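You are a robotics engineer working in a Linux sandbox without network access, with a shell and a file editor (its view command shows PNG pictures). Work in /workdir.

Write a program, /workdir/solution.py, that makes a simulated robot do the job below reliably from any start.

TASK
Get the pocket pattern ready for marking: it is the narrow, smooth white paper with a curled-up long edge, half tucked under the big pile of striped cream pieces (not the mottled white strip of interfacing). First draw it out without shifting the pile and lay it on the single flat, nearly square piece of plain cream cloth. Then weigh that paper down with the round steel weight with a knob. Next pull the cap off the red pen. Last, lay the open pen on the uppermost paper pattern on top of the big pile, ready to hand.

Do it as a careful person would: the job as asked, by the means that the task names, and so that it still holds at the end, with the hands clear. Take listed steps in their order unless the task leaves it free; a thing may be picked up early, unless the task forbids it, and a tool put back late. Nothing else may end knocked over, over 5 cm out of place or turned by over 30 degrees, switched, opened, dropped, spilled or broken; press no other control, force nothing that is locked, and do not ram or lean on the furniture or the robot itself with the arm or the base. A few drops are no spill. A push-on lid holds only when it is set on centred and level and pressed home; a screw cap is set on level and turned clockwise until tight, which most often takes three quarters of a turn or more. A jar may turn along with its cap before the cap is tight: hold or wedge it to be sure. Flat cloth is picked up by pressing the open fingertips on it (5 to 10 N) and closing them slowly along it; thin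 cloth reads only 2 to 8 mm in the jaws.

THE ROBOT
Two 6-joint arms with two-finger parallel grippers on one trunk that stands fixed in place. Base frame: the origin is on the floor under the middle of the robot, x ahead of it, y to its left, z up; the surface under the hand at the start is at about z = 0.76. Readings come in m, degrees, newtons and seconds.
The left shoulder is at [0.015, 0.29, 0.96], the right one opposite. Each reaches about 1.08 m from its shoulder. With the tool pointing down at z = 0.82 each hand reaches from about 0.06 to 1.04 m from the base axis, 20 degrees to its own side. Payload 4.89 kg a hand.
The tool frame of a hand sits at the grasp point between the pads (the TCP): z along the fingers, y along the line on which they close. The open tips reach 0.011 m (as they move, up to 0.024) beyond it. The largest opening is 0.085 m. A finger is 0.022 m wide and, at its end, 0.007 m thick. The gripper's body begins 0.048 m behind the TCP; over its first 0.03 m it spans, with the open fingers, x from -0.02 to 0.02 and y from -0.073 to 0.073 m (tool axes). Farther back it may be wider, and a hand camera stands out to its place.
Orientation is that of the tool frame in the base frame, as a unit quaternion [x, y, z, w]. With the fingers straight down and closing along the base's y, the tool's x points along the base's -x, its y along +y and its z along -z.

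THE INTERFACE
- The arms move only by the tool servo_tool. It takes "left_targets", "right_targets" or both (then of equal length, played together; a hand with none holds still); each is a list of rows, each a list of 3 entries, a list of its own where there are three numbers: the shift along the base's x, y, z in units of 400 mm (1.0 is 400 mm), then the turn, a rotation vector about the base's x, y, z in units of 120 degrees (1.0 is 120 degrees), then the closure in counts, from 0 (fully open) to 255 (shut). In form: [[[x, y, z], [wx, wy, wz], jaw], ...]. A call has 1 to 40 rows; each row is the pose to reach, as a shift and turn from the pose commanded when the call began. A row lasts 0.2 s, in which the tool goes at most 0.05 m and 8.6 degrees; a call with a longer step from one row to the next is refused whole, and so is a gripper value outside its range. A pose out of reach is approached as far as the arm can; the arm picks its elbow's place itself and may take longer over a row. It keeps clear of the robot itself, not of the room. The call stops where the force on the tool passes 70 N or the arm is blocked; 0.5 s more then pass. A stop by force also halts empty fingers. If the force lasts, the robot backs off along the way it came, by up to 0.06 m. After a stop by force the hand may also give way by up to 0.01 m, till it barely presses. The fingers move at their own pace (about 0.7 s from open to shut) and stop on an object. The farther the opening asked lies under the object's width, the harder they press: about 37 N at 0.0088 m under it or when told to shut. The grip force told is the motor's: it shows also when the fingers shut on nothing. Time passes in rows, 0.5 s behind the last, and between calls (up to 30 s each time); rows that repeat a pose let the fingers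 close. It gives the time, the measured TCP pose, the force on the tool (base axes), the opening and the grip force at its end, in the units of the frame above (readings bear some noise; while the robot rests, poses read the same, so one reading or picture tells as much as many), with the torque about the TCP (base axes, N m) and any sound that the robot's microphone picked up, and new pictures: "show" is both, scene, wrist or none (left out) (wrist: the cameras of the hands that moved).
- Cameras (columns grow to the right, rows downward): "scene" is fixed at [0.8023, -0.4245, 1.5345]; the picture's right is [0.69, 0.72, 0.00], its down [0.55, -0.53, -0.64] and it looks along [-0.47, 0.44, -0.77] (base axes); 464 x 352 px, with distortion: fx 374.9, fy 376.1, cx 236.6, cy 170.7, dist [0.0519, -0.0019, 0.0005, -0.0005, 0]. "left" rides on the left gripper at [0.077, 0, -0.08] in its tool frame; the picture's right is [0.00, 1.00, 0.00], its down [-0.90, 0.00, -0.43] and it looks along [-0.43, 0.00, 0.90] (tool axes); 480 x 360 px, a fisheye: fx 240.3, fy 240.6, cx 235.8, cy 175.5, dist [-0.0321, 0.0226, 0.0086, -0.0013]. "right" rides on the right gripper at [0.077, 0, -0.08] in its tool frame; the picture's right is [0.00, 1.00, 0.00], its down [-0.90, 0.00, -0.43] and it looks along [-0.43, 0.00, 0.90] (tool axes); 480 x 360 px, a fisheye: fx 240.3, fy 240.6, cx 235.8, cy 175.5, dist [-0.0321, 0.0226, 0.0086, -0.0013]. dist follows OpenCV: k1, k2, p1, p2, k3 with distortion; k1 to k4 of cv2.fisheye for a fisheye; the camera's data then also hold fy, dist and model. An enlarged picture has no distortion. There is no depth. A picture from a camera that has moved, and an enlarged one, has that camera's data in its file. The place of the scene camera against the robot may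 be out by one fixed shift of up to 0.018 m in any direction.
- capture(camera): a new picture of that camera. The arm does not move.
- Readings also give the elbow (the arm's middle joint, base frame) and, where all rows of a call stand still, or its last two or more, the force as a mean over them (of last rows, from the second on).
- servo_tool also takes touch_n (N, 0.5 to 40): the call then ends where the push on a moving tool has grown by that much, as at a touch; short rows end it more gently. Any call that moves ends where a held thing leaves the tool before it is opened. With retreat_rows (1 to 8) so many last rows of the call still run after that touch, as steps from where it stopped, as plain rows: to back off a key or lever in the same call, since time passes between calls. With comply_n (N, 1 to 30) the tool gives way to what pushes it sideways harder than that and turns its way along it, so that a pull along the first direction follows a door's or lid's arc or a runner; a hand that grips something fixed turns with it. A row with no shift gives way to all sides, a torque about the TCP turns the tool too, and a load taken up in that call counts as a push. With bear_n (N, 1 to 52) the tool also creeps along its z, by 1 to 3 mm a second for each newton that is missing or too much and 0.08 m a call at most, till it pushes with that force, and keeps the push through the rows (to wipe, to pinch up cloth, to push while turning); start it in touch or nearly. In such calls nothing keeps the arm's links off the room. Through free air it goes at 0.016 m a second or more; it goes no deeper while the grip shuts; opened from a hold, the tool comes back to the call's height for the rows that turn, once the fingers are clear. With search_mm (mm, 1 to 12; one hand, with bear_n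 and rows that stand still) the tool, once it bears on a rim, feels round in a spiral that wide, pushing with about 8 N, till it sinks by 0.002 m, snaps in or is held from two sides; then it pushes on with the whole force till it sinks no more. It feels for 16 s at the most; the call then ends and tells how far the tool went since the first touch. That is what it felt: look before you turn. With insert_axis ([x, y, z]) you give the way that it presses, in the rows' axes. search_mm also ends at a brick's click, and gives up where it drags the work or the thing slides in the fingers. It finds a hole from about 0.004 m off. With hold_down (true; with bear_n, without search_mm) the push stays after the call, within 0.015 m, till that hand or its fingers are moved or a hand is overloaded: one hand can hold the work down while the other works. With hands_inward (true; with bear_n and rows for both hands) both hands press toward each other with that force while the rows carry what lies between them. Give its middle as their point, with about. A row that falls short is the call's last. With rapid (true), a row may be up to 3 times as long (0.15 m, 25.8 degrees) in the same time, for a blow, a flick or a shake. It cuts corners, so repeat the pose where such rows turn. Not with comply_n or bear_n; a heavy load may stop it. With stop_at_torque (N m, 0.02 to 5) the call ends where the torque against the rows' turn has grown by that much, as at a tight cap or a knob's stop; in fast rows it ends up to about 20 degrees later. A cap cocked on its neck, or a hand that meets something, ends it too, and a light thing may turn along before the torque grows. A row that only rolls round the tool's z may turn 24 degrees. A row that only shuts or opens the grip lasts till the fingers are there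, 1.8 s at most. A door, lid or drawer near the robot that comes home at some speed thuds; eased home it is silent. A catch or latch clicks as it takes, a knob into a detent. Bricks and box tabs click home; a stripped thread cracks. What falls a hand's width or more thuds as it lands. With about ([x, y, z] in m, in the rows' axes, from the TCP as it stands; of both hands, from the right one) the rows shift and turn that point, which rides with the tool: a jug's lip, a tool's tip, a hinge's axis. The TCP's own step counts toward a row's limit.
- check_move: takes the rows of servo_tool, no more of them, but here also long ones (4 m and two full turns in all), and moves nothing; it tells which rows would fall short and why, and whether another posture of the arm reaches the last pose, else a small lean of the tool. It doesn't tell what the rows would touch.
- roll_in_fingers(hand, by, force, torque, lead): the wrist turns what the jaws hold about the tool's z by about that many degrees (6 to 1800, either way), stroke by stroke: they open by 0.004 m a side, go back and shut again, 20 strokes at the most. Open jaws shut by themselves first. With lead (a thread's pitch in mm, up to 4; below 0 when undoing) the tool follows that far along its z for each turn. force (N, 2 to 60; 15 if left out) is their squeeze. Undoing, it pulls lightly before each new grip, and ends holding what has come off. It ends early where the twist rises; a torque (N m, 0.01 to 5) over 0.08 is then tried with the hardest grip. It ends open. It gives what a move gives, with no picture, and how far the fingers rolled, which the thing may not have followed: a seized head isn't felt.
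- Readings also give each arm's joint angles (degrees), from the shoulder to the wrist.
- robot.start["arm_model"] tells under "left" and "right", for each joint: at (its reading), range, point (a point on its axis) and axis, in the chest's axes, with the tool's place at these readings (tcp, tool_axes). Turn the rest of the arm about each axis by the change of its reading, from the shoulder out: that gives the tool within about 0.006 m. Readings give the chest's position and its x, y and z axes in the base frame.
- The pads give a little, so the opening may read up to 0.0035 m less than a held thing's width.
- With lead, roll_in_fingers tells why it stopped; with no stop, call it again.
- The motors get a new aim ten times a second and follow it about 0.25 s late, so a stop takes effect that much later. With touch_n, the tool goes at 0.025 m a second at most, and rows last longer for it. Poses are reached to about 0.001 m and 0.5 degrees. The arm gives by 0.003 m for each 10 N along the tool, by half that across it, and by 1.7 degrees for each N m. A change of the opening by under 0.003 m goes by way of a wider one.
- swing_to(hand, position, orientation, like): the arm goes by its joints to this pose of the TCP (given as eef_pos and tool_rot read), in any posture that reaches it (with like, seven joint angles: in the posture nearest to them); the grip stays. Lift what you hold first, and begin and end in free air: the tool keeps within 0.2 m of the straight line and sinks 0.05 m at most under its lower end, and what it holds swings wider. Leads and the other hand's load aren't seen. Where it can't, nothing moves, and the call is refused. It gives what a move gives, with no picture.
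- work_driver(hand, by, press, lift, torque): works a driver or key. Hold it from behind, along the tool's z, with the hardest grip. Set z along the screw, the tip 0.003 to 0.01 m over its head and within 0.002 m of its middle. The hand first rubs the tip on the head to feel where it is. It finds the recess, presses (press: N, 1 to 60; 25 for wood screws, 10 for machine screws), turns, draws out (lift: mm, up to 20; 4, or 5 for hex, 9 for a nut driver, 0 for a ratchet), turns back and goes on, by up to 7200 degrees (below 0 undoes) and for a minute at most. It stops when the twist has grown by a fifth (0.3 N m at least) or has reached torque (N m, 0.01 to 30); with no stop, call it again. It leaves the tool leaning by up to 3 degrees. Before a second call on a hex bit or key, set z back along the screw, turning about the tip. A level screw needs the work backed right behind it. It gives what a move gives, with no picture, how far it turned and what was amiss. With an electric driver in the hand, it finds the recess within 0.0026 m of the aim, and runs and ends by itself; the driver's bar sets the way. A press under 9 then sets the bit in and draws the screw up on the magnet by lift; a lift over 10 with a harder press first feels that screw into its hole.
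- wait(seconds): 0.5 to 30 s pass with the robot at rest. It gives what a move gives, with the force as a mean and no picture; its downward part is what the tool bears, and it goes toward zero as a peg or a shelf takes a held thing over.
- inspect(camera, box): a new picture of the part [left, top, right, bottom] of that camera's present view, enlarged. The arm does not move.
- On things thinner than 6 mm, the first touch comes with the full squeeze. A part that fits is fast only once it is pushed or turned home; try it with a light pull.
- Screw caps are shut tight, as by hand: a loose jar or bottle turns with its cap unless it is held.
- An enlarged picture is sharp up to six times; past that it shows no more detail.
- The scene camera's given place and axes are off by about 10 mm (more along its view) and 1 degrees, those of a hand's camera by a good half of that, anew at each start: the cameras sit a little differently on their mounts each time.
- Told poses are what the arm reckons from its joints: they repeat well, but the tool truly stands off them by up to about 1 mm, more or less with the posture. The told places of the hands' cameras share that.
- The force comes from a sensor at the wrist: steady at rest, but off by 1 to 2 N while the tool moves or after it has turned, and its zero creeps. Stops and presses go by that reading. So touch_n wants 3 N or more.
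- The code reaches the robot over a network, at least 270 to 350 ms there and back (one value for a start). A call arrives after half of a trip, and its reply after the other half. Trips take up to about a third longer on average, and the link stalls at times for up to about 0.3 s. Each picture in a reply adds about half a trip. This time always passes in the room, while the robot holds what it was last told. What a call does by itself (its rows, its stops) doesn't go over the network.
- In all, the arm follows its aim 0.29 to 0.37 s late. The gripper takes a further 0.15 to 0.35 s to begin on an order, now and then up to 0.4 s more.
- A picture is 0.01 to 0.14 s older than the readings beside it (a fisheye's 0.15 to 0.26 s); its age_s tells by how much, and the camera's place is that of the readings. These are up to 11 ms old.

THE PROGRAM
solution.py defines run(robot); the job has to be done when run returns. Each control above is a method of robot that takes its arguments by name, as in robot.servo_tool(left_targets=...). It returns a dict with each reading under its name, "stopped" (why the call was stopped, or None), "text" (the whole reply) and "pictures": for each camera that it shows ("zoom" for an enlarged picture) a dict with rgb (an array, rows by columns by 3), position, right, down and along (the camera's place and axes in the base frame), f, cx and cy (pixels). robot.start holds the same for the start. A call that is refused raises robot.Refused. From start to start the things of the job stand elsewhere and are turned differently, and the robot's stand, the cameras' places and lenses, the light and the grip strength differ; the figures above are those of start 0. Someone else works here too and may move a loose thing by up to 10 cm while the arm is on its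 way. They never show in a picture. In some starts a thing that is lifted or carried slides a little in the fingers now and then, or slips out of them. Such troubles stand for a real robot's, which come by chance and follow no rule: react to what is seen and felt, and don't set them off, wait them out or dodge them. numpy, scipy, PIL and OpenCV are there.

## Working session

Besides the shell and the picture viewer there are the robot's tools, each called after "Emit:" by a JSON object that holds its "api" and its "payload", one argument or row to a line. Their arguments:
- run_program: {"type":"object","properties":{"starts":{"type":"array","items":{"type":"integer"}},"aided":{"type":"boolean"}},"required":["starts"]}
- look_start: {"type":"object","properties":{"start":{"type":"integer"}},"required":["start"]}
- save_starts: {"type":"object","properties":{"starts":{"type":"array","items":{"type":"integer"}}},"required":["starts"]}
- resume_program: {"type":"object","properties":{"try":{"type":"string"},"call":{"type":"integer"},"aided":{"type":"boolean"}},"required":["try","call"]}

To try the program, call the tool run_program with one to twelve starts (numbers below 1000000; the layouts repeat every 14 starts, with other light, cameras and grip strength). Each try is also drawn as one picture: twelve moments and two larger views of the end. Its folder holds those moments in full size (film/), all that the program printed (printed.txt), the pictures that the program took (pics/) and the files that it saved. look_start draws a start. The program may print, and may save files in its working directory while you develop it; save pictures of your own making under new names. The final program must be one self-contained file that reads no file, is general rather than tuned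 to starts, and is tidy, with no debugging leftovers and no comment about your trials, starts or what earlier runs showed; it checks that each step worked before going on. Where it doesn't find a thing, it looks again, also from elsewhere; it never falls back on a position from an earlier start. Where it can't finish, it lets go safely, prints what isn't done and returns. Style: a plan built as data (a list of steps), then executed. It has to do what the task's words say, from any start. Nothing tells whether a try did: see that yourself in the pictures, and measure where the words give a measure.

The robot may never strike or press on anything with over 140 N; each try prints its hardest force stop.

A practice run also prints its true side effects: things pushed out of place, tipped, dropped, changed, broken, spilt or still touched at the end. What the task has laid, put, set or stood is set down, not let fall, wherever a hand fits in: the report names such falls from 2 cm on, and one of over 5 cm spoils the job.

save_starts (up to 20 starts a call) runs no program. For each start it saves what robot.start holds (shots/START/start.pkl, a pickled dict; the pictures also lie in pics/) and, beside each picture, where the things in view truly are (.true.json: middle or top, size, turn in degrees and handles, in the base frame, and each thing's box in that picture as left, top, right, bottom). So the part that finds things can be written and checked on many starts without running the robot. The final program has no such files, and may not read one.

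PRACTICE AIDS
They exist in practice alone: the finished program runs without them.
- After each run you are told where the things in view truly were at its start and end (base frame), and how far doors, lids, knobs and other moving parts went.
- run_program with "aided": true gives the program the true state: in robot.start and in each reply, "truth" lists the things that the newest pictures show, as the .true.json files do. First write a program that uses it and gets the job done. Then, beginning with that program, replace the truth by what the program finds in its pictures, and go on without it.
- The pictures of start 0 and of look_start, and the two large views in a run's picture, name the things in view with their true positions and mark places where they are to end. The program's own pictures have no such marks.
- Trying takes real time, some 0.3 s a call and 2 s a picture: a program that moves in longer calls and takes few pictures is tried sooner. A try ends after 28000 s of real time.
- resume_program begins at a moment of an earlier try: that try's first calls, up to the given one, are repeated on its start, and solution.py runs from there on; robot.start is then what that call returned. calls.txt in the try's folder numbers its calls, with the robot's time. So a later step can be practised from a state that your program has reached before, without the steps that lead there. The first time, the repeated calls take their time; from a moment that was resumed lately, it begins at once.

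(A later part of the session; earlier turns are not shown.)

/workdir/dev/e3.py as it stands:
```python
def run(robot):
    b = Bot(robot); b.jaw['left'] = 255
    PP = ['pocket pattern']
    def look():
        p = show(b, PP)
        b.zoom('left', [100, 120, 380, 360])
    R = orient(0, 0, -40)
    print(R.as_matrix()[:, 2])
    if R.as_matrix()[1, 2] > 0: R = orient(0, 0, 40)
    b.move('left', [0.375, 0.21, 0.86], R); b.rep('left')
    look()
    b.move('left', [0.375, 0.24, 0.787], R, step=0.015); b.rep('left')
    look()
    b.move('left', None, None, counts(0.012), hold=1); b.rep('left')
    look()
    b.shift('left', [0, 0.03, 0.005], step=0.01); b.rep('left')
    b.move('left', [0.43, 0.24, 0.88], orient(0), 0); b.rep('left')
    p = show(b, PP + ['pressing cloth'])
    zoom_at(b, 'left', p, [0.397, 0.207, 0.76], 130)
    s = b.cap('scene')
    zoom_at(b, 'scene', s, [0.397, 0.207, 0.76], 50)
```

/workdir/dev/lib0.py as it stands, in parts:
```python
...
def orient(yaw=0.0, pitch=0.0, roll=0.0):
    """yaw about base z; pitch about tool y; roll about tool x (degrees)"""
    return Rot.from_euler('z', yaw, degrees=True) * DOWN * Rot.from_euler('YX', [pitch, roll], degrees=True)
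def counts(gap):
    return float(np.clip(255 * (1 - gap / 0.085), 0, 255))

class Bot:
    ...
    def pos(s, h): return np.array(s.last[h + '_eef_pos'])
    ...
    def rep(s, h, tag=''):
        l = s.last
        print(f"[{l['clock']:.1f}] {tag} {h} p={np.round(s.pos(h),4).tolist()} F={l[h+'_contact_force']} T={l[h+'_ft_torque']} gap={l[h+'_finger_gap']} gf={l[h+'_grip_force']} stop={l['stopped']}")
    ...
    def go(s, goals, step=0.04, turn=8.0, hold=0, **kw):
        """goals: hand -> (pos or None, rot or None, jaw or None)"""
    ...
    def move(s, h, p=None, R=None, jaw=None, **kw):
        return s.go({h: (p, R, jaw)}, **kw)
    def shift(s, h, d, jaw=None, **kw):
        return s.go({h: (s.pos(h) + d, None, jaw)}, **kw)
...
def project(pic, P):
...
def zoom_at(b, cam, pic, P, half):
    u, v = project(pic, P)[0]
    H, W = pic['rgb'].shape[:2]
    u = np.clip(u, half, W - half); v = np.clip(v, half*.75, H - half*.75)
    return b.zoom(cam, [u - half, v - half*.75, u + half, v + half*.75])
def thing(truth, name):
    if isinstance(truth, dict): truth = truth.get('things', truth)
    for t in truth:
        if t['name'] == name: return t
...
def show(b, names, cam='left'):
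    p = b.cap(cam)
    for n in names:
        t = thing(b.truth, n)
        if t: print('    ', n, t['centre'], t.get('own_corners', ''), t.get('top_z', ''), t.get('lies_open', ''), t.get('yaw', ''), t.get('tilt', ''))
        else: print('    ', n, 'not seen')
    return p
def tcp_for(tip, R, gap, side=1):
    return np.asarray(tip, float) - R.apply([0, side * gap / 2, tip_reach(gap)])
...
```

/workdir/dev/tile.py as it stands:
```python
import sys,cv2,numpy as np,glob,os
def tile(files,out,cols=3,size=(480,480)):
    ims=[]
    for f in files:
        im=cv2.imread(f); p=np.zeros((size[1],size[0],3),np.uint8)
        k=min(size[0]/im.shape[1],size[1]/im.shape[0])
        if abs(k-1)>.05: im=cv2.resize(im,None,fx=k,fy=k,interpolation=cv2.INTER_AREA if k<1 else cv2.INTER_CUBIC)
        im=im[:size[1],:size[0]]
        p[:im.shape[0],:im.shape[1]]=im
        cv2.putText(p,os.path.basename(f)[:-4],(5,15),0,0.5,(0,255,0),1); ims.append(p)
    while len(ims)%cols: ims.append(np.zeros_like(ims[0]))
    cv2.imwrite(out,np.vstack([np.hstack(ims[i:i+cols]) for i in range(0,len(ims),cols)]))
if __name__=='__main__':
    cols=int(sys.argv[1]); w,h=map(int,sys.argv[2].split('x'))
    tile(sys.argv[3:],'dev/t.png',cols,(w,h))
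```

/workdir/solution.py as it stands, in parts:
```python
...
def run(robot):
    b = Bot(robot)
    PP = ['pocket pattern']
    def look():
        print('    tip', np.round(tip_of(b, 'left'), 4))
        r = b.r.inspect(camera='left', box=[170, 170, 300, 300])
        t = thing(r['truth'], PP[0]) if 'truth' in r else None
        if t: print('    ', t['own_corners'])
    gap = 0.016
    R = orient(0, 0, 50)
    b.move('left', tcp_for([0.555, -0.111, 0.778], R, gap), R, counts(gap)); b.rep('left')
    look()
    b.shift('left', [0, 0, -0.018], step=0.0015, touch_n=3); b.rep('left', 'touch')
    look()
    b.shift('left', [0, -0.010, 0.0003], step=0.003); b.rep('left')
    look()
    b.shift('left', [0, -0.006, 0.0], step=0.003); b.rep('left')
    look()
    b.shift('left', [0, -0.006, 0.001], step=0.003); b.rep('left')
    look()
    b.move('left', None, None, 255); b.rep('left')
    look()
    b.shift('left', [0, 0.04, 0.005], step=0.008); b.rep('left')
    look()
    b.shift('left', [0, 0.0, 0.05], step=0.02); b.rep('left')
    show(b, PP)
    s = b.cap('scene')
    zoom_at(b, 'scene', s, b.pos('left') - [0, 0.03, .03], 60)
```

View /workdir/dev/t.png

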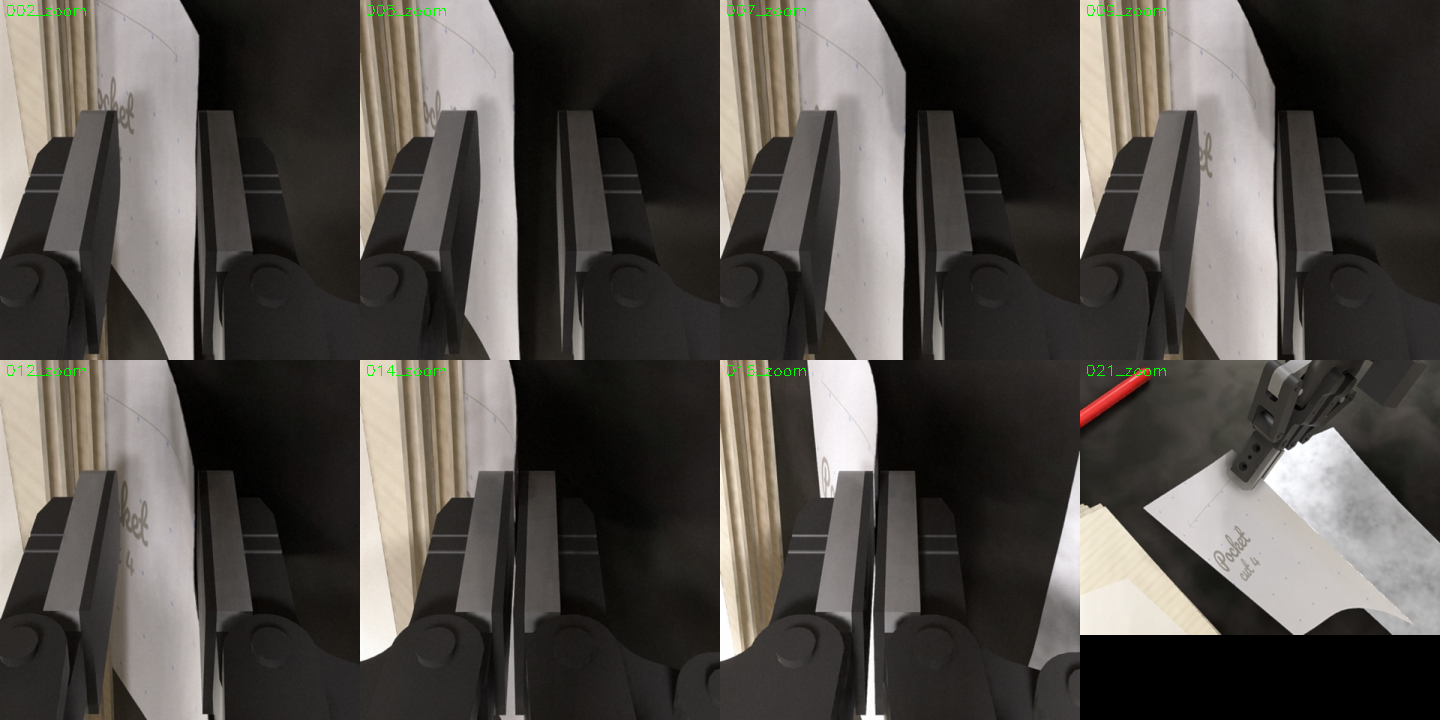

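```bash
cd /workdir
cat > dev/e5.py <<'E'
def run(robot):
    b = Bot(robot); b.jaw['left'] = 255
    PP = ['pocket pattern']
    R = orient(0, 0, 50)
    zc = 0.7656
    # paper centre is 0.044 ahead of the tip and about 0.02 to its right
    b.move('left', tcp_for([0.353, 0.21, 0.815], R, 0), R); b.rep('left')
    b.move('left', tcp_for([0.353, 0.227, zc + 0.008], R, 0), R, step=0.012); b.rep('left')
    show(b, PP)
    b.move('left', None, None, counts(0.012)); b.rep('left')
    b.r.inspect(camera='left', box=[170, 170, 300, 300])
    b.shift('left', [0, 0.025, 0.0], step=0.005); b.rep('left')
    show(b, PP)
    b.move('left', [0.42, 0.22, 0.88], orient(0), counts(0.05)); b.rep('left')
    p = show(b, PP + ['pressing cloth'])
    zoom_at(b, 'left', p, [0.397, 0.207, 0.76], 130)
    c = np.array(thing(b.truth, PP[0])['centre'])
    w = np.array([0.289, -0.095, 0.76])
    b.move('left', w + [0, 0, 0.09]); b.rep('left')
    b.move('left', w + [0, 0, 0.013 + 0.024], step=0.02); b.rep('left')
    b.move('left', None, None, 255); b.rep('left', 'knob')
    b.shift('left', [0, 0, 0.025], step=0.01); b.rep('left')
    show(b, ['pattern weight'])
    b.move('left', [c[0], c[1], b.pos('left')[2]], step=0.035); b.rep('left')
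    show(b, ['pattern weight'])
    b.shift('left', [0, 0, -0.03], step=0.003, touch_n=4); b.rep('left', 'set')
    b.move('left', None, None, counts(0.045)); b.rep('left')
    b.shift('left', [0.02, 0, 0.08]); b.rep('left')
    show(b, PP + ['pattern weight', 'pressing cloth'])
    # pen
    u = np.array([-0.0345, -1, 0]); u /= np.linalg.norm(u)
    cap = np.array([0.405, -0.175, 0.76])
    yaw = np.degrees(np.arctan2(u[1], u[0]))
    lean = 15
    RL = orient(yaw, -lean); RR = orient(yaw + 180, -lean)
    print(RL.as_matrix(), RR.as_matrix())
    g = 0.04
    def tcp(pt, R, z): 
        return np.array([pt[0], pt[1], 0.76 + z]) - R.apply([0, 0, 0.0243])
    zt = 0.0015 + 0.011 * np.sin(np.radians(lean))
    pl = tcp(cap - u * 0.085, RL, zt); pr = tcp(cap, RR, zt)
    b.go({'left': (pl + [0, 0, .06], RL, counts(g)), 'right': (pr + [0, -0.03, .12], RR, counts(g))}); b.rep('left'); b.rep('right')
    show(b, ['red fabric pen', 'pen cap'])
    b.go({'left': (pl, RL, None)}, step=0.02); b.rep('left')
    b.move('left', None, None, 255); b.rep('left')
    b.go({'right': (pr + [0, 0, .04], RR, None)}, step=0.03); b.rep('right')
    b.go({'right': (pr, RR, None)}, step=0.015); b.rep('right')
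    show(b, ['red fabric pen', 'pen cap'])
    b.move('right', None, None, 255); b.rep('left'); b.rep('right')
    b.cap('scene'); b.cap('right')
    b.shift('left', -u * 0.004, step=0.002); b.rep('left'); b.rep('right')
    b.shift('left', -u * 0.004, step=0.002); b.rep('left'); b.rep('right')
    b.shift('left', -u * 0.035, step=0.005); b.rep('left'); b.rep('right'); print(b.last['text'][-300:])
    show(b, ['red fabric pen', 'pen cap'])
    b.move('right', None, None, counts(0.035)); b.rep('right')
    b.go({'right': (b.pos('right') + [0, 0, 0.07], None, None), 'left': (b.pos('left') + [0, 0, 0.055], None, None)}, step=0.02)
    b.move('right', [0.45, -0.55, 1.0], orient(0)); b.rep('right')
    show(b, ['red fabric pen', 'pen cap'])
    b.move('left', tcp(np.array([0.595, -0.266, 0]) - u * 0.027, RL, zt + 0.04), RL); b.rep('left')
    show(b, ['red fabric pen', 'sleeve head pattern'])
    b.shift('left', [0, 0, -0.025], step=0.002, touch_n=3); b.rep('left', 'set')
    show(b, ['red fabric pen', 'sleeve head pattern'])
    b.move('left', None, None, counts(0.03)); b.rep('left')
    b.shift('left', [0, 0, 0.08], step=0.02); b.rep('left')
    show(b, ['red fabric pen', 'sleeve head pattern'])
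E
cat dev/lib0.py dev/e5.py > solution.py
```

```text
(no output)
```

Emit:
{"api": "resume_program", "payload": {
  "try": "005_start0",
  "call": 18,
  "aided": true
}}

```text
start 0: the program ran to its end; ended at 93 s after 46 calls; force stops 0; side effects: none; picture: runs/006_start0/film.png
truly, at the start (base frame, m): pocket pattern middle [0.599, -0.153, 0.761], its own corners [[0.653, -0.184, 0.76], [0.706, -0.125, 0.762], [0.536, -0.121, 0.768], [0.513, -0.194, 0.76]], 100% lying open; pressing cloth middle [0.397, 0.207, 0.76], its own corners [[0.52, 0.07, 0.76], [0.514, 0.349, 0.76], [0.275, 0.345, 0.761], [0.28, 0.065, 0.761]], 100% lying open; pattern weight middle [0.289, -0.095, 0.775], turned -175.0 degrees; red fabric pen middle [0.407, -0.117, 0.766], turned -180.0 degrees; sleeve head pattern middle [0.595, -0.266, 0.783], its own corners [[0.664, -0.345, 0.783], [0.701, -0.182, 0.783], [0.538, -0.189, 0.783], [0.474, -0.348, 0.783]], 100% lying open; folded front panel middle [0.55, -0.364, 0.772], its own corners [[0.724, -0.179, 0.767], [0.734, -0.184, 0.769], [0.472, -0.169, 0.77], [0.466, -0.168, 0.767]], 53% lying open; sleeve vent pattern middle [0.571, -0.318, 0.783], its own corners [[0.664, -0.376, 0.783], [0.673, -0.254, 0.783], [0.489, -0.258, 0.783], [0.464, -0.386, 0.783]], 100% lying open; folded side panel middle [0.563, -0.349, 0.777], its own corners [[0.711, -0.179, 0.772], [0.721, -0.184, 0.775], [0.477, -0.169, 0.775], [0.471, -0.169, 0.773]], 54% lying open; folded top sleeve middle [0.572, -0.331, 0.782], its own corners [[0.701, -0.173, 0.777], [0.712, -0.178, 0.78], [0.485, -0.163, 0.781], [0.479, -0.163, 0.778]], 54% lying open; folded back panel middle [0.548, -0.361, 0.763], its own corners [[0.736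, -0.182, 0.761], [0.746, -0.186, 0.764], [0.466, -0.172, 0.764], [0.46, -0.171, 0.761]], 55% lying open; cuff pattern middle [0.657, -0.435, 0.76], its own corners [[0.739, -0.483, 0.76], [0.72, -0.388, 0.76], [0.582, -0.389, 0.76], [0.588, -0.478, 0.76]], 100% lying open; collar pattern middle [0.666, -0.323, 0.777], its own corners [[0.712, -0.356, 0.777], [0.735, -0.308, 0.777], [0.615, -0.275, 0.777], [0.602, -0.352, 0.777]], 100% lying open; pin box lid middle [0.733, 0.074, 0.79], turned to -0.0 degrees (shut 0.0, open 175.0); folded pocket bag middle [0.63, -0.617, 0.803], its own corners [[0.53, -0.689, 0.798], [0.532, -0.678, 0.8], [0.734, -0.676, 0.81], [0.733, -0.687, 0.808]], 54% lying open; folded suiting middle [0.635, -0.618, 0.789], its own corners [[0.446, -0.524, 0.776], [0.442, -0.527, 0.786], [0.465, -0.721, 0.791], [0.475, -0.72, 0.783]], 52% lying open; interfacing strip middle [0.643, -0.03, 0.761], its own corners [[0.759, -0.081, 0.764], [0.74, 0.008, 0.76], [0.548, 0.022, 0.762], [0.516, -0.063, 0.761]], 100% lying open
truly, at the end (base frame, m): pocket pattern middle [0.394, 0.21, 0.762], its own corners [[0.446, 0.177, 0.762], [0.502, 0.233, 0.764], [0.333, 0.247, 0.768], [0.306, 0.174, 0.765]], 100% lying open; pressing cloth middle [0.397, 0.207, 0.76], its own corners [[0.52, 0.07, 0.76], [0.514, 0.349, 0.76], [0.275, 0.345, 0.761], [0.28, 0.065, 0.761]], 100% lying open; red fabric pen middle [0.593, -0.267, 0.788], turned -2.0 degrees; sleeve head pattern middle [0.596, -0.266, 0.783], its own corners [[0.663, -0.347, 0.783], [0.704, -0.185, 0.783], [0.541, -0.188, 0.783], [0.473, -0.345, 0.783]], 100% lying open; folded top sleeve middle [0.572, -0.331, 0.782], its own corners [[0.701, -0.173, 0.777], [0.712, -0.178, 0.78], [0.485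, -0.163, 0.781], [0.479, -0.163, 0.778]], 54% lying open; sleeve vent pattern middle [0.572, -0.318, 0.783], its own corners [[0.664, -0.377, 0.783], [0.673, -0.255, 0.783], [0.49, -0.257, 0.783], [0.464, -0.385, 0.783]], 100% lying open; folded side panel middle [0.563, -0.349, 0.777], its own corners [[0.711, -0.179, 0.772], [0.721, -0.184, 0.775], [0.477, -0.169, 0.775], [0.471, -0.169, 0.773]], 54% lying open; collar pattern middle [0.666, -0.323, 0.777], its own corners [[0.712, -0.356, 0.777], [0.735, -0.308, 0.777], [0.615, -0.275, 0.777], [0.602, -0.352, 0.777]], 100% lying open; folded front panel middle [0.55, -0.364, 0.772], its own corners [[0.724, -0.179, 0.767], [0.734, -0.184, 0.769], [0.472, -0.169, 0.77], [0.466, -0.168, 0.767]], 53% lying open; folded back panel middle [0.548, -0.361, 0.763], its own corners [[0.736, -0.182, 0.761], [0.746, -0.186, 0.764], [0.466, -0.172, 0.764], [0.46, -0.171, 0.761]], 55% lying open; pen cap middle [0.405, -0.175, 0.766], turned 178.0 degrees; interfacing strip middle [0.643, -0.03, 0.761], its own corners [[0.759, -0.081, 0.764], [0.74, 0.008, 0.76], [0.548, 0.022, 0.762], [0.516, -0.063, 0.761]], 100% lying open; cuff pattern middle [0.657, -0.435, 0.76], its own corners [[0.739, -0.483, 0.76], [0.72, -0.388, 0.76], [0.582, -0.389, 0.76], [0.588, -0.478, 0.76]], 100% lying open; folded suiting middle [0.635, -0.618, 0.789], its own corners [[0.446, -0.524, 0.776], [0.442, -0.527, 0.786], [0.465, -0.721, 0.791], [0.475, -0.72, 0.783]], 52% lying open; folded pocket bag middle [0.63, -0.617, 0.803], its own corners [[0.53, -0.689, 0.798], [0.532, -0.678, 0.8], [0.734, -0.676, 0.81], [0.733, -0.687, 0.808]], 54% lying open; folded front facing middle [0.84, -0.136, 0.767], its own corners [[0.918, 0.181, 0.766], [1.003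, 0.167, 0.766], [0.771, 0.193, 0.766], [0.788, 0.205, 0.766]], 62% lying open
truly, parts that move: pin box lid turns from 0 (shut) to 175 (open) degrees: -0 at the start, -0 to -0 on the way, -0 at the end
 -0.1793, 0.7877] F=[0.4, 7.3, -7.1] T=[0.1, 0.05, -0.05] gap=0.0128 gf=36.8 stop=None
[71.0]  left p=[0.4085, -0.076, 0.788] F=[-2.6, -1.2, 1.0] T=[0.21, -0.37, 0.2] gap=0.0103 gf=37.1 stop=None
[71.0]  right p=[0.4045, -0.1807, 0.7874] F=[0.6, 1.3, -7.4] T=[0.11, 0.05, -0.05] gap=0.0128 gf=36.9 stop=None
[73.6]  left p=[0.4097, -0.0409, 0.7882] F=[-3.2, -0.7, 1.0] T=[0.16, -0.43, 0.2] gap=0.0103 gf=36.8 stop=None
[73.6]  right p=[0.4045, -0.1806, 0.7875] F=[0.8, 2.5, -6.8] T=[-0.08, 0.07, -0.05] gap=0.0128 gf=36.8 stop=None
 0.0128
right_grip_force: 36.8
right_joint angles: [6.9, 13.4, 0.0, 142.0, 157.7, 75.2, -80.7]
right_elbow: [0.157, -0.4011, 1.3741]
left joints allow a turn about the tool's z of: [110.0, -230.0]
chest position: [-0.0002, 0.0002, 0.96]
chest axes: [[1.0, 0.0, 0.0], [0.0, 1.0, 0.0], [0.0, 0.0, 1.0]]
     red fabric pen [0.408, -0.075, 0.766]    178.0 90
     pen cap [0.405, -0.175, 0.767]    -180.0 89
[75.8]  right p=[0.4045, -0.1806, 0.7875] F=[0.7, 2.2, -6.9] T=[-0.04, 0.05, -0.05] gap=0.0348 gf=0.1 stop=None
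[81.0]  right p=[0.4504, -0.5496, 0.9999] F=[0.4, 0.6, 0.5] T=[-0.08, 0.05, 0.01] gap=0.0348 gf=0.1 stop=None
     red fabric pen [0.408, -0.075, 0.82]    178.0 90
     pen cap [0.405, -0.175, 0.766]    178.0 90
[83.9]  left p=[0.5958, -0.233, 0.8279] F=[-3.4, -0.5, 0.7] T=[0.12, -0.44, 0.2] gap=0.0103 gf=37.2 stop=None
     red fabric pen [0.595, -0.267, 0.806]    179.0 90
     sleeve head pattern [0.595, -0.266, 0.783] [[0.664, -0.345, 0.783], [0.701, -0.182, 0.783], [0.538, -0.189, 0.783], [0.474, -0.348, 0.783]] 0.783 1.0  
[88.0] set left p=[0.596, -0.2324, 0.8084] F=[-0.3, 1.0, 1.9] T=[-0.09, -0.03, 0.02] gap=0.0103 gf=37.1 stop=stopped in row 13 (left hand): the force on the tool changed by as much as was asked; the commanded pose now lies on the row's line, as far along as the tool got
     red fabric pen [0.595, -0.267, 0.786]    179.0 90
     sleeve head pattern [0.595, -0.266, 0.783] [[0.664, -0.345, 0.783], [0.701, -0.182, 0.783], [0.538, -0.189, 0.783], [0.474, -0.348, 0.783]] 0.786 1.0  
[90.2]  left p=[0.5958, -0.2324, 0.8079] F=[-0.6, 0.3, 1.0] T=[-0.07, -0.05, 0.01] gap=0.0299 gf=0.1 stop=None
[92.0]  left p=[0.5963, -0.2325, 0.8875] F=[-0.1, -0.2, -0.4] T=[0.02, -0.01, 0.01] gap=0.0304 gf=0.1 stop=None
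     red fabric pen [0.593, -0.267, 0.788]    -2.0 90
     sleeve head pattern [0.596, -0.266, 0.783] [[0.663, -0.347, 0.783], [0.704, -0.185, 0.783], [0.541, -0.188, 0.783], [0.473, -0.345, 0.783]] 0.784 1.0
```

```bash
cd /workdir; python3 dev/tile.py 4 400x300 $(ls runs/006_start0/pics/*.png | tail -17)
```

```text
(no output)
```

View /workdir/dev/t.png

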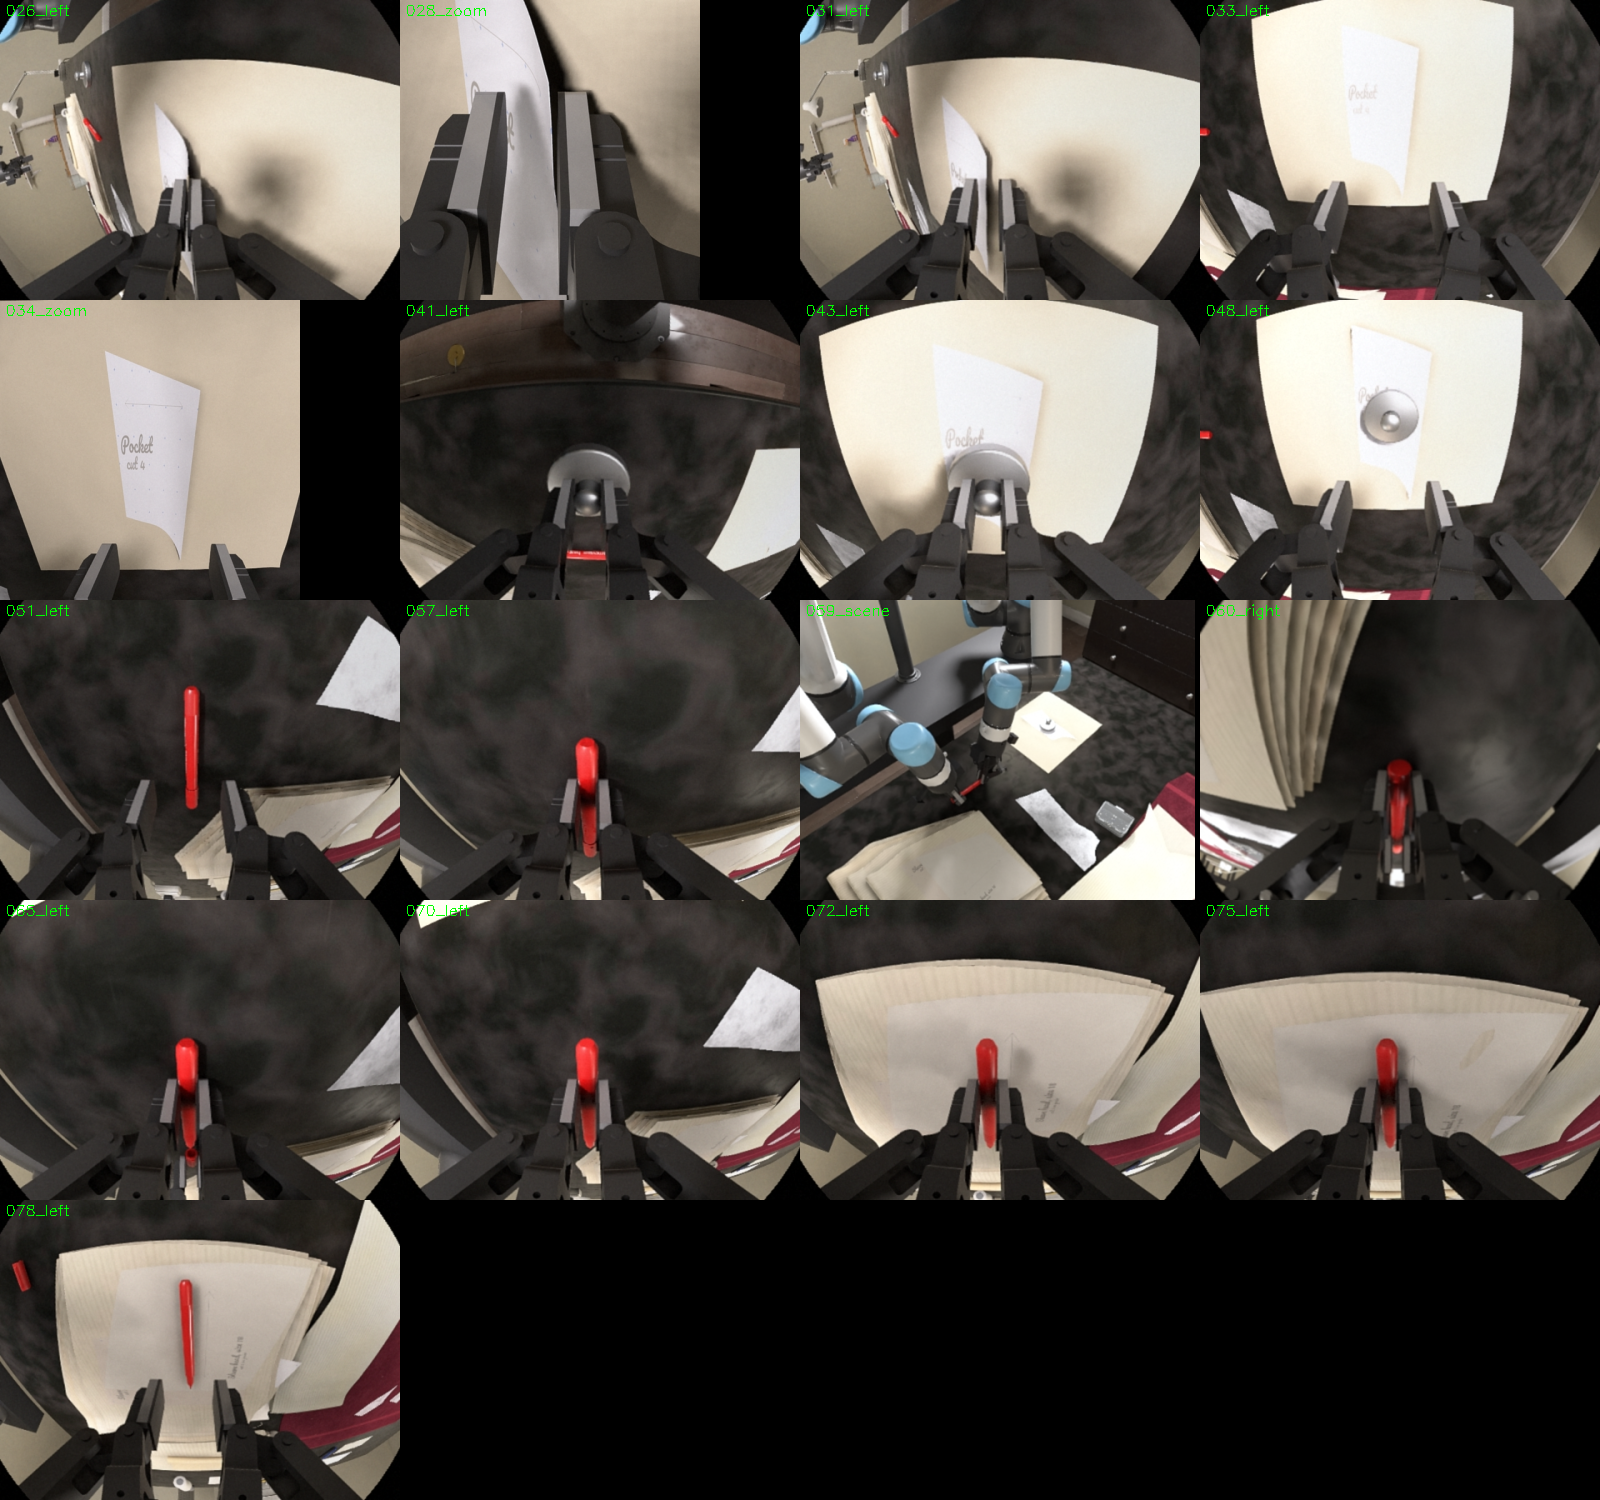

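```bash
cd /workdir; cut -c1-190 runs/006_start0/printed.txt | head -52; ls runs dev
```

```text
[24.3]  left p=[0.353, 0.228, 0.83] F=[-0.5, -0.9, -0.3] T=[0.07, -0.05, 0.06] gap=0.0011 gf=36.9 stop=None
[26.1]  left p=[0.3528, 0.2453, 0.7893] F=[-0.3, -0.5, -0.3] T=[0.02, -0.03, 0.03] gap=0.0011 gf=36.6 stop=None
     pocket pattern [0.396, 0.208, 0.768] [[0.449, 0.177, 0.761], [0.503, 0.233, 0.774], [0.334, 0.238, 0.783], [0.309, 0.17, 0.761]] 0.783 1.0  
[28.8]  left p=[0.3525, 0.2452, 0.7893] F=[-0.4, -1.1, -0.2] T=[0.08, -0.03, 0.03] gap=0.0123 gf=0.1 stop=None
[31.3]  left p=[0.3532, 0.2706, 0.7891] F=[-0.3, -0.8, -0.2] T=[0.06, -0.04, 0.03] gap=0.0123 gf=0.1 stop=None
     pocket pattern [0.396, 0.21, 0.762] [[0.448, 0.177, 0.761], [0.503, 0.233, 0.763], [0.334, 0.245, 0.769], [0.308, 0.173, 0.761]] 0.769 1.0  
[34.2]  left p=[0.4195, 0.22, 0.8806] F=[-1.4, 1.0, -4.0] T=[-0.12, -0.14, 0.06] gap=0.0504 gf=0.1 stop=None
     pocket pattern [0.395, 0.21, 0.762] [[0.448, 0.177, 0.761], [0.503, 0.233, 0.763], [0.334, 0.245, 0.769], [0.308, 0.173, 0.761]] 0.769 1.0  
     pressing cloth [0.397, 0.207, 0.76] [[0.52, 0.07, 0.76], [0.514, 0.349, 0.76], [0.275, 0.345, 0.761], [0.28, 0.065, 0.761]] 0.762 1.0  
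[38.0]  left p=[0.2884, -0.095, 0.8497] F=[-0.9, 1.0, -3.8] T=[-0.11, -0.06, 0.06] gap=0.0504 gf=0.1 stop=None
[39.6]  left p=[0.2903, -0.0948, 0.7968] F=[-1.1, 0.9, -3.7] T=[-0.09, -0.09, 0.08] gap=0.0504 gf=0.1 stop=None
[41.6] knob left p=[0.2904, -0.0948, 0.7971] F=[-1.2, 0.8, -3.6] T=[-0.15, -0.11, 0.06] gap=0.0156 gf=36.8 stop=None
[43.2]  left p=[0.2894, -0.0953, 0.8225] F=[-1.2, 1.1, -6.3] T=[-0.13, -0.12, 0.06] gap=0.0156 gf=36.8 stop=None
     pattern weight [0.288, -0.095, 0.8]    -175.0 0
[46.7]  left p=[0.3954, 0.2105, 0.822] F=[-0.8, 1.0, -6.5] T=[-0.11, -0.08, 0.07] gap=0.0156 gf=36.6 stop=None
     pattern weight [0.394, 0.211, 0.8]    -175.0 0
[50.4] set left p=[0.3959, 0.2102, 0.7978] F=[0.0, -0.8, -1.1] T=[0.12, -0.01, 0.0] gap=0.0156 gf=36.9 stop=stopped in row 11 (left hand): the force on the tool changed by as much as was ask
[52.0]  left p=[0.396, 0.2102, 0.798] F=[0.4, -0.4, 0.1] T=[0.05, 0.05, 0.0] gap=0.0449 gf=0.1 stop=None
[53.6]  left p=[0.4159, 0.2102, 0.8778] F=[0.4, -0.4, -0.6] T=[0.05, 0.06, 0.0] gap=0.0449 gf=0.1 stop=None
     pocket pattern [0.394, 0.21, 0.762] [[0.446, 0.177, 0.762], [0.502, 0.233, 0.764], [0.333, 0.247, 0.768], [0.306, 0.174, 0.765]] 0.768 1.0  
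     pattern weight [0.395, 0.21, 0.776]    -180.0 0
     pressing cloth [0.397, 0.207, 0.76] [[0.52, 0.07, 0.76], [0.514, 0.349, 0.76], [0.275, 0.345, 0.761], [0.28, 0.065, 0.761]] 0.762 1.0  
[[ 3.33046265e-02  9.99405406e-01 -8.92394777e-03]
 [ 9.65351492e-01 -3.44794865e-02 -2.58665153e-01]
 [-2.58819045e-01 -2.77555756e-17 -9.65925826e-01]] [[-3.33046265e-02 -9.99405406e-01  8.92394777e-03]
 [-9.65351492e-01  3.44794865e-02  2.58665153e-01]
 [-2.58819045e-01 -2.77555756e-17 -9.65925826e-01]]
[57.4]  left p=[0.4075, -0.084, 0.8475] F=[-2.9, -0.5, 0.7] T=[0.13, -0.37, 0.19] gap=0.0396 gf=0.0 stop=None
[57.4]  right p=[0.4046, -0.212, 0.9081] F=[1.0, 1.7, -7.1] T=[0.04, 0.07, -0.05] gap=0.0405 gf=0.0 stop=None
     red fabric pen [0.407, -0.117, 0.766]    -180.0 89
     pen cap [0.405, -0.175, 0.766]    180.0 89
[59.5]  left p=[0.4081, -0.0831, 0.7877] F=[-3.2, -0.9, 1.2] T=[0.18, -0.41, 0.21] gap=0.0396 gf=0.1 stop=None
[61.3]  left p=[0.4081, -0.0831, 0.7878] F=[-2.9, -0.9, 1.2] T=[0.19, -0.37, 0.18] gap=0.0103 gf=36.7 stop=None
[62.9]  right p=[0.4052, -0.1816, 0.828] F=[0.8, 2.0, -7.0] T=[-0.01, 0.04, -0.03] gap=0.0405 gf=0.0 stop=None
[64.5]  right p=[0.4048, -0.1808, 0.7872] F=[0.7, 1.4, -7.5] T=[0.1, 0.03, -0.05] gap=0.0405 gf=0.1 stop=None
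     red fabric pen [0.407, -0.117, 0.766]    180.0 89
     pen cap [0.404, -0.175, 0.767]    180.0 89
[66.8]  left p=[0.4083, -0.0831, 0.7879] F=[-2.3, -0.5, 0.3] T=[0.13, -0.4, 0.25] gap=0.0103 gf=36.6 stop=None
[66.8]  right p=[0.4045, -0.1808, 0.7874] F=[0.0, 1.3, -7.5] T=[0.09, 0.05, -0.07] gap=0.0128 gf=37.1 stop=None
[69.4]  left p=[0.4084, -0.0814, 0.7884] F=[-2.3, -6.4, 0.7] T=[0.11, -0.32, 0.25] gap=0.0103 gf=36.5 stop=None
[69.4]  right p=[0.4045, -0.1793, 0.7877] F=[0.4, 7.3, -7.1] T=[0.1, 0.05, -0.05] gap=0.0128 gf=36.8 stop=None
[71.0]  left p=[0.4085, -0.076, 0.788] F=[-2.6, -1.2, 1.0] T=[0.21, -0.37, 0.2] gap=0.0103 gf=37.1 stop=None
[71.0]  right p=[0.4045, -0.1807, 0.7874] F=[0.6, 1.3, -7.4] T=[0.11, 0.05, -0.05] gap=0.0128 gf=36.9 stop=None
[73.6]  left p=[0.4097, -0.0409, 0.7882] F=[-3.2, -0.7, 1.0] T=[0.16, -0.43, 0.2] gap=0.0103 gf=36.8 stop=None
[73.6]  right p=[0.4045, -0.1806, 0.7875] F=[0.8, 2.5, -6.8] T=[-0.08, 0.07, -0.05] gap=0.0128 gf=36.8 stop=None
 0.0128
right_grip_force: 36.8
right_joint angles: [6.9, 13.4, 0.0, 142.0, 157.7, 75.2, -80.7]
right_elbow: [0.157, -0.4011, 1.3741]
left joints allow a turn about the tool's z of: [110.0, -230.0]
chest position: [-0.0002, 0.0002, 0.96]
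chest axes: [[1.0, 0.0, 0.0], [0.0, 1.0, 0.0], [0.0, 0.0, 1.0]]
dev:
e1.py
e2.py
e3.py
e4.py
e5.py
lib0.py
m0.png
m1.png
m2.png
m3.png
mont.py
t.png
tile.py

runs:
002_start0
003_start0
004_start0
005_start0
006_start0
```

Emit:
{"api": "save_starts", "payload": {
  "starts": [100,101,102,103,104,105,106,107,108,109,110,111,112,113,114,115,116,117,118,119]
}}

```text
shots/100: start.pkl, pics/000_scene.true.json, pics/000_right.true.json, pics/000_left.true.json
shots/101: start.pkl, pics/000_scene.true.json, pics/000_right.true.json, pics/000_left.true.json
shots/102: start.pkl, pics/000_scene.true.json, pics/000_right.true.json, pics/000_left.true.json
shots/103: start.pkl, pics/000_scene.true.json, pics/000_right.true.json, pics/000_left.true.json
shots/104: start.pkl, pics/000_scene.true.json, pics/000_right.true.json, pics/000_left.true.json
shots/105: start.pkl, pics/000_scene.true.json, pics/000_right.true.json, pics/000_left.true.json
shots/106: start.pkl, pics/000_scene.true.json, pics/000_right.true.json, pics/000_left.true.json
shots/107: start.pkl, pics/000_scene.true.json, pics/000_right.true.json, pics/000_left.true.json
shots/108: start.pkl, pics/000_scene.true.json, pics/000_right.true.json, pics/000_left.true.json
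shots/109: start.pkl, pics/000_scene.true.json, pics/000_right.true.json, pics/000_left.true.json
shots/110: start.pkl, pics/000_scene.true.json, pics/000_right.true.json, pics/000_left.true.json
shots/111: start.pkl, pics/000_scene.true.json, pics/000_right.true.json, pics/000_left.true.json
shots/112: start.pkl, pics/000_scene.true.json, pics/000_right.true.json, pics/000_left.true.json
shots/113: start.pkl, pics/000_scene.true.json, pics/000_right.true.json, pics/000_left.true.json
shots/114: start.pkl, pics/000_scene.true.json, pics/000_right.true.json, pics/000_left.true.json
shots/115: start.pkl, pics/000_scene.true.json, pics/000_right.true.json, pics/000_left.true.json
shots/116: start.pkl, pics/000_scene.true.json, pics/000_right.true.json, pics/000_left.true.json
shots/117: start.pkl, pics/000_scene.true.json, pics/000_right.true.json, pics/000_left.true.json
shots/118: start.pkl, pics/000_scene.true.json, pics/000_right.true.json, pics/000_left.true.json
shots/119: start.pkl, pics/000_scene.true.json, pics/000_right.true.json, pics/000_left.true.json
```

```bash
cd /workdir; cat > dev/ds.py <<'E'
import pickle,json,glob,os,numpy as np,cv2
def start_pic(s,c): return pickle.load(open(f'/workdir/shots/{s}/start.pkl','rb'))['pictures'][c]
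def truth(s):
    T={}
    for c in ['scene','left','right']:
        for t in json.load(open(f'/workdir/shots/{s}/pics/000_{c}.true.json'))['things']: T[t['name']]=t
    return T
def load(f):
    p=json.load(open(f[:-4]+'.json'))
    for k in ('position','right','down','along','dist'):
        if k in p: p[k]=np.array(p[k])
    p['rgb']=cv2.imread(f)[:,:,::-1].copy()
    return p
def grid(ims,cols,out='/workdir/dev/t.png'):
    h=max(i.shape[0] for i in ims);w=max(i.shape[1] for i in ims)
    o=[]
    for i in ims:
        if i.ndim==2: i=np.dstack([i]*3)
        p=np.zeros((h,w,3),np.uint8);p[:i.shape[0],:i.shape[1]]=np.clip(i,0,255);o.append(p)
    while len(o)%cols:o.append(np.zeros_like(o[0]))
    cv2.imwrite(out,np.vstack([np.hstack(o[i:i+cols]) for i in range(0,len(o),cols)])[:,:,::-1])
STARTS=sorted(int(os.path.basename(d)) for d in glob.glob('/workdir/shots/*'))
E
cat > dev/v1.py <<'E'
import sys; sys.path.insert(0,'dev')
from ds import *; from lib0 import project
ims=[]
for s in [0,2,3,6,13,100,101,104,107,111,114,118]:
    p=start_pic(s,'right'); c=truth(s)['sleeve head pattern']['centre']
    X,Y=np.meshgrid(c[0]+np.arange(-.2,.2,.002),c[1]+np.arange(-.22,.28,.002),indexing='ij')
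    uv=project(p,np.stack([X.ravel(),Y.ravel(),np.full(X.size,.78)],1)).reshape(*X.shape,2).astype(np.float32)
    m=cv2.remap(p['rgb'],uv[...,0],uv[...,1],cv2.INTER_LINEAR)
    f=cv2.GaussianBlur(m.astype(np.float32),(0,0),1.0)+5
    ch=np.log(f[...,2])-.5*np.log(f[...,0]*f[...,1])
    br=f.mean(2)>90
    med=np.median(ch[br])
    ims+= [m,np.where(br,128+(ch-med)*700,0)]
grid(ims,6)
E
python3 dev/v1.py
```

```text
(no output)
```

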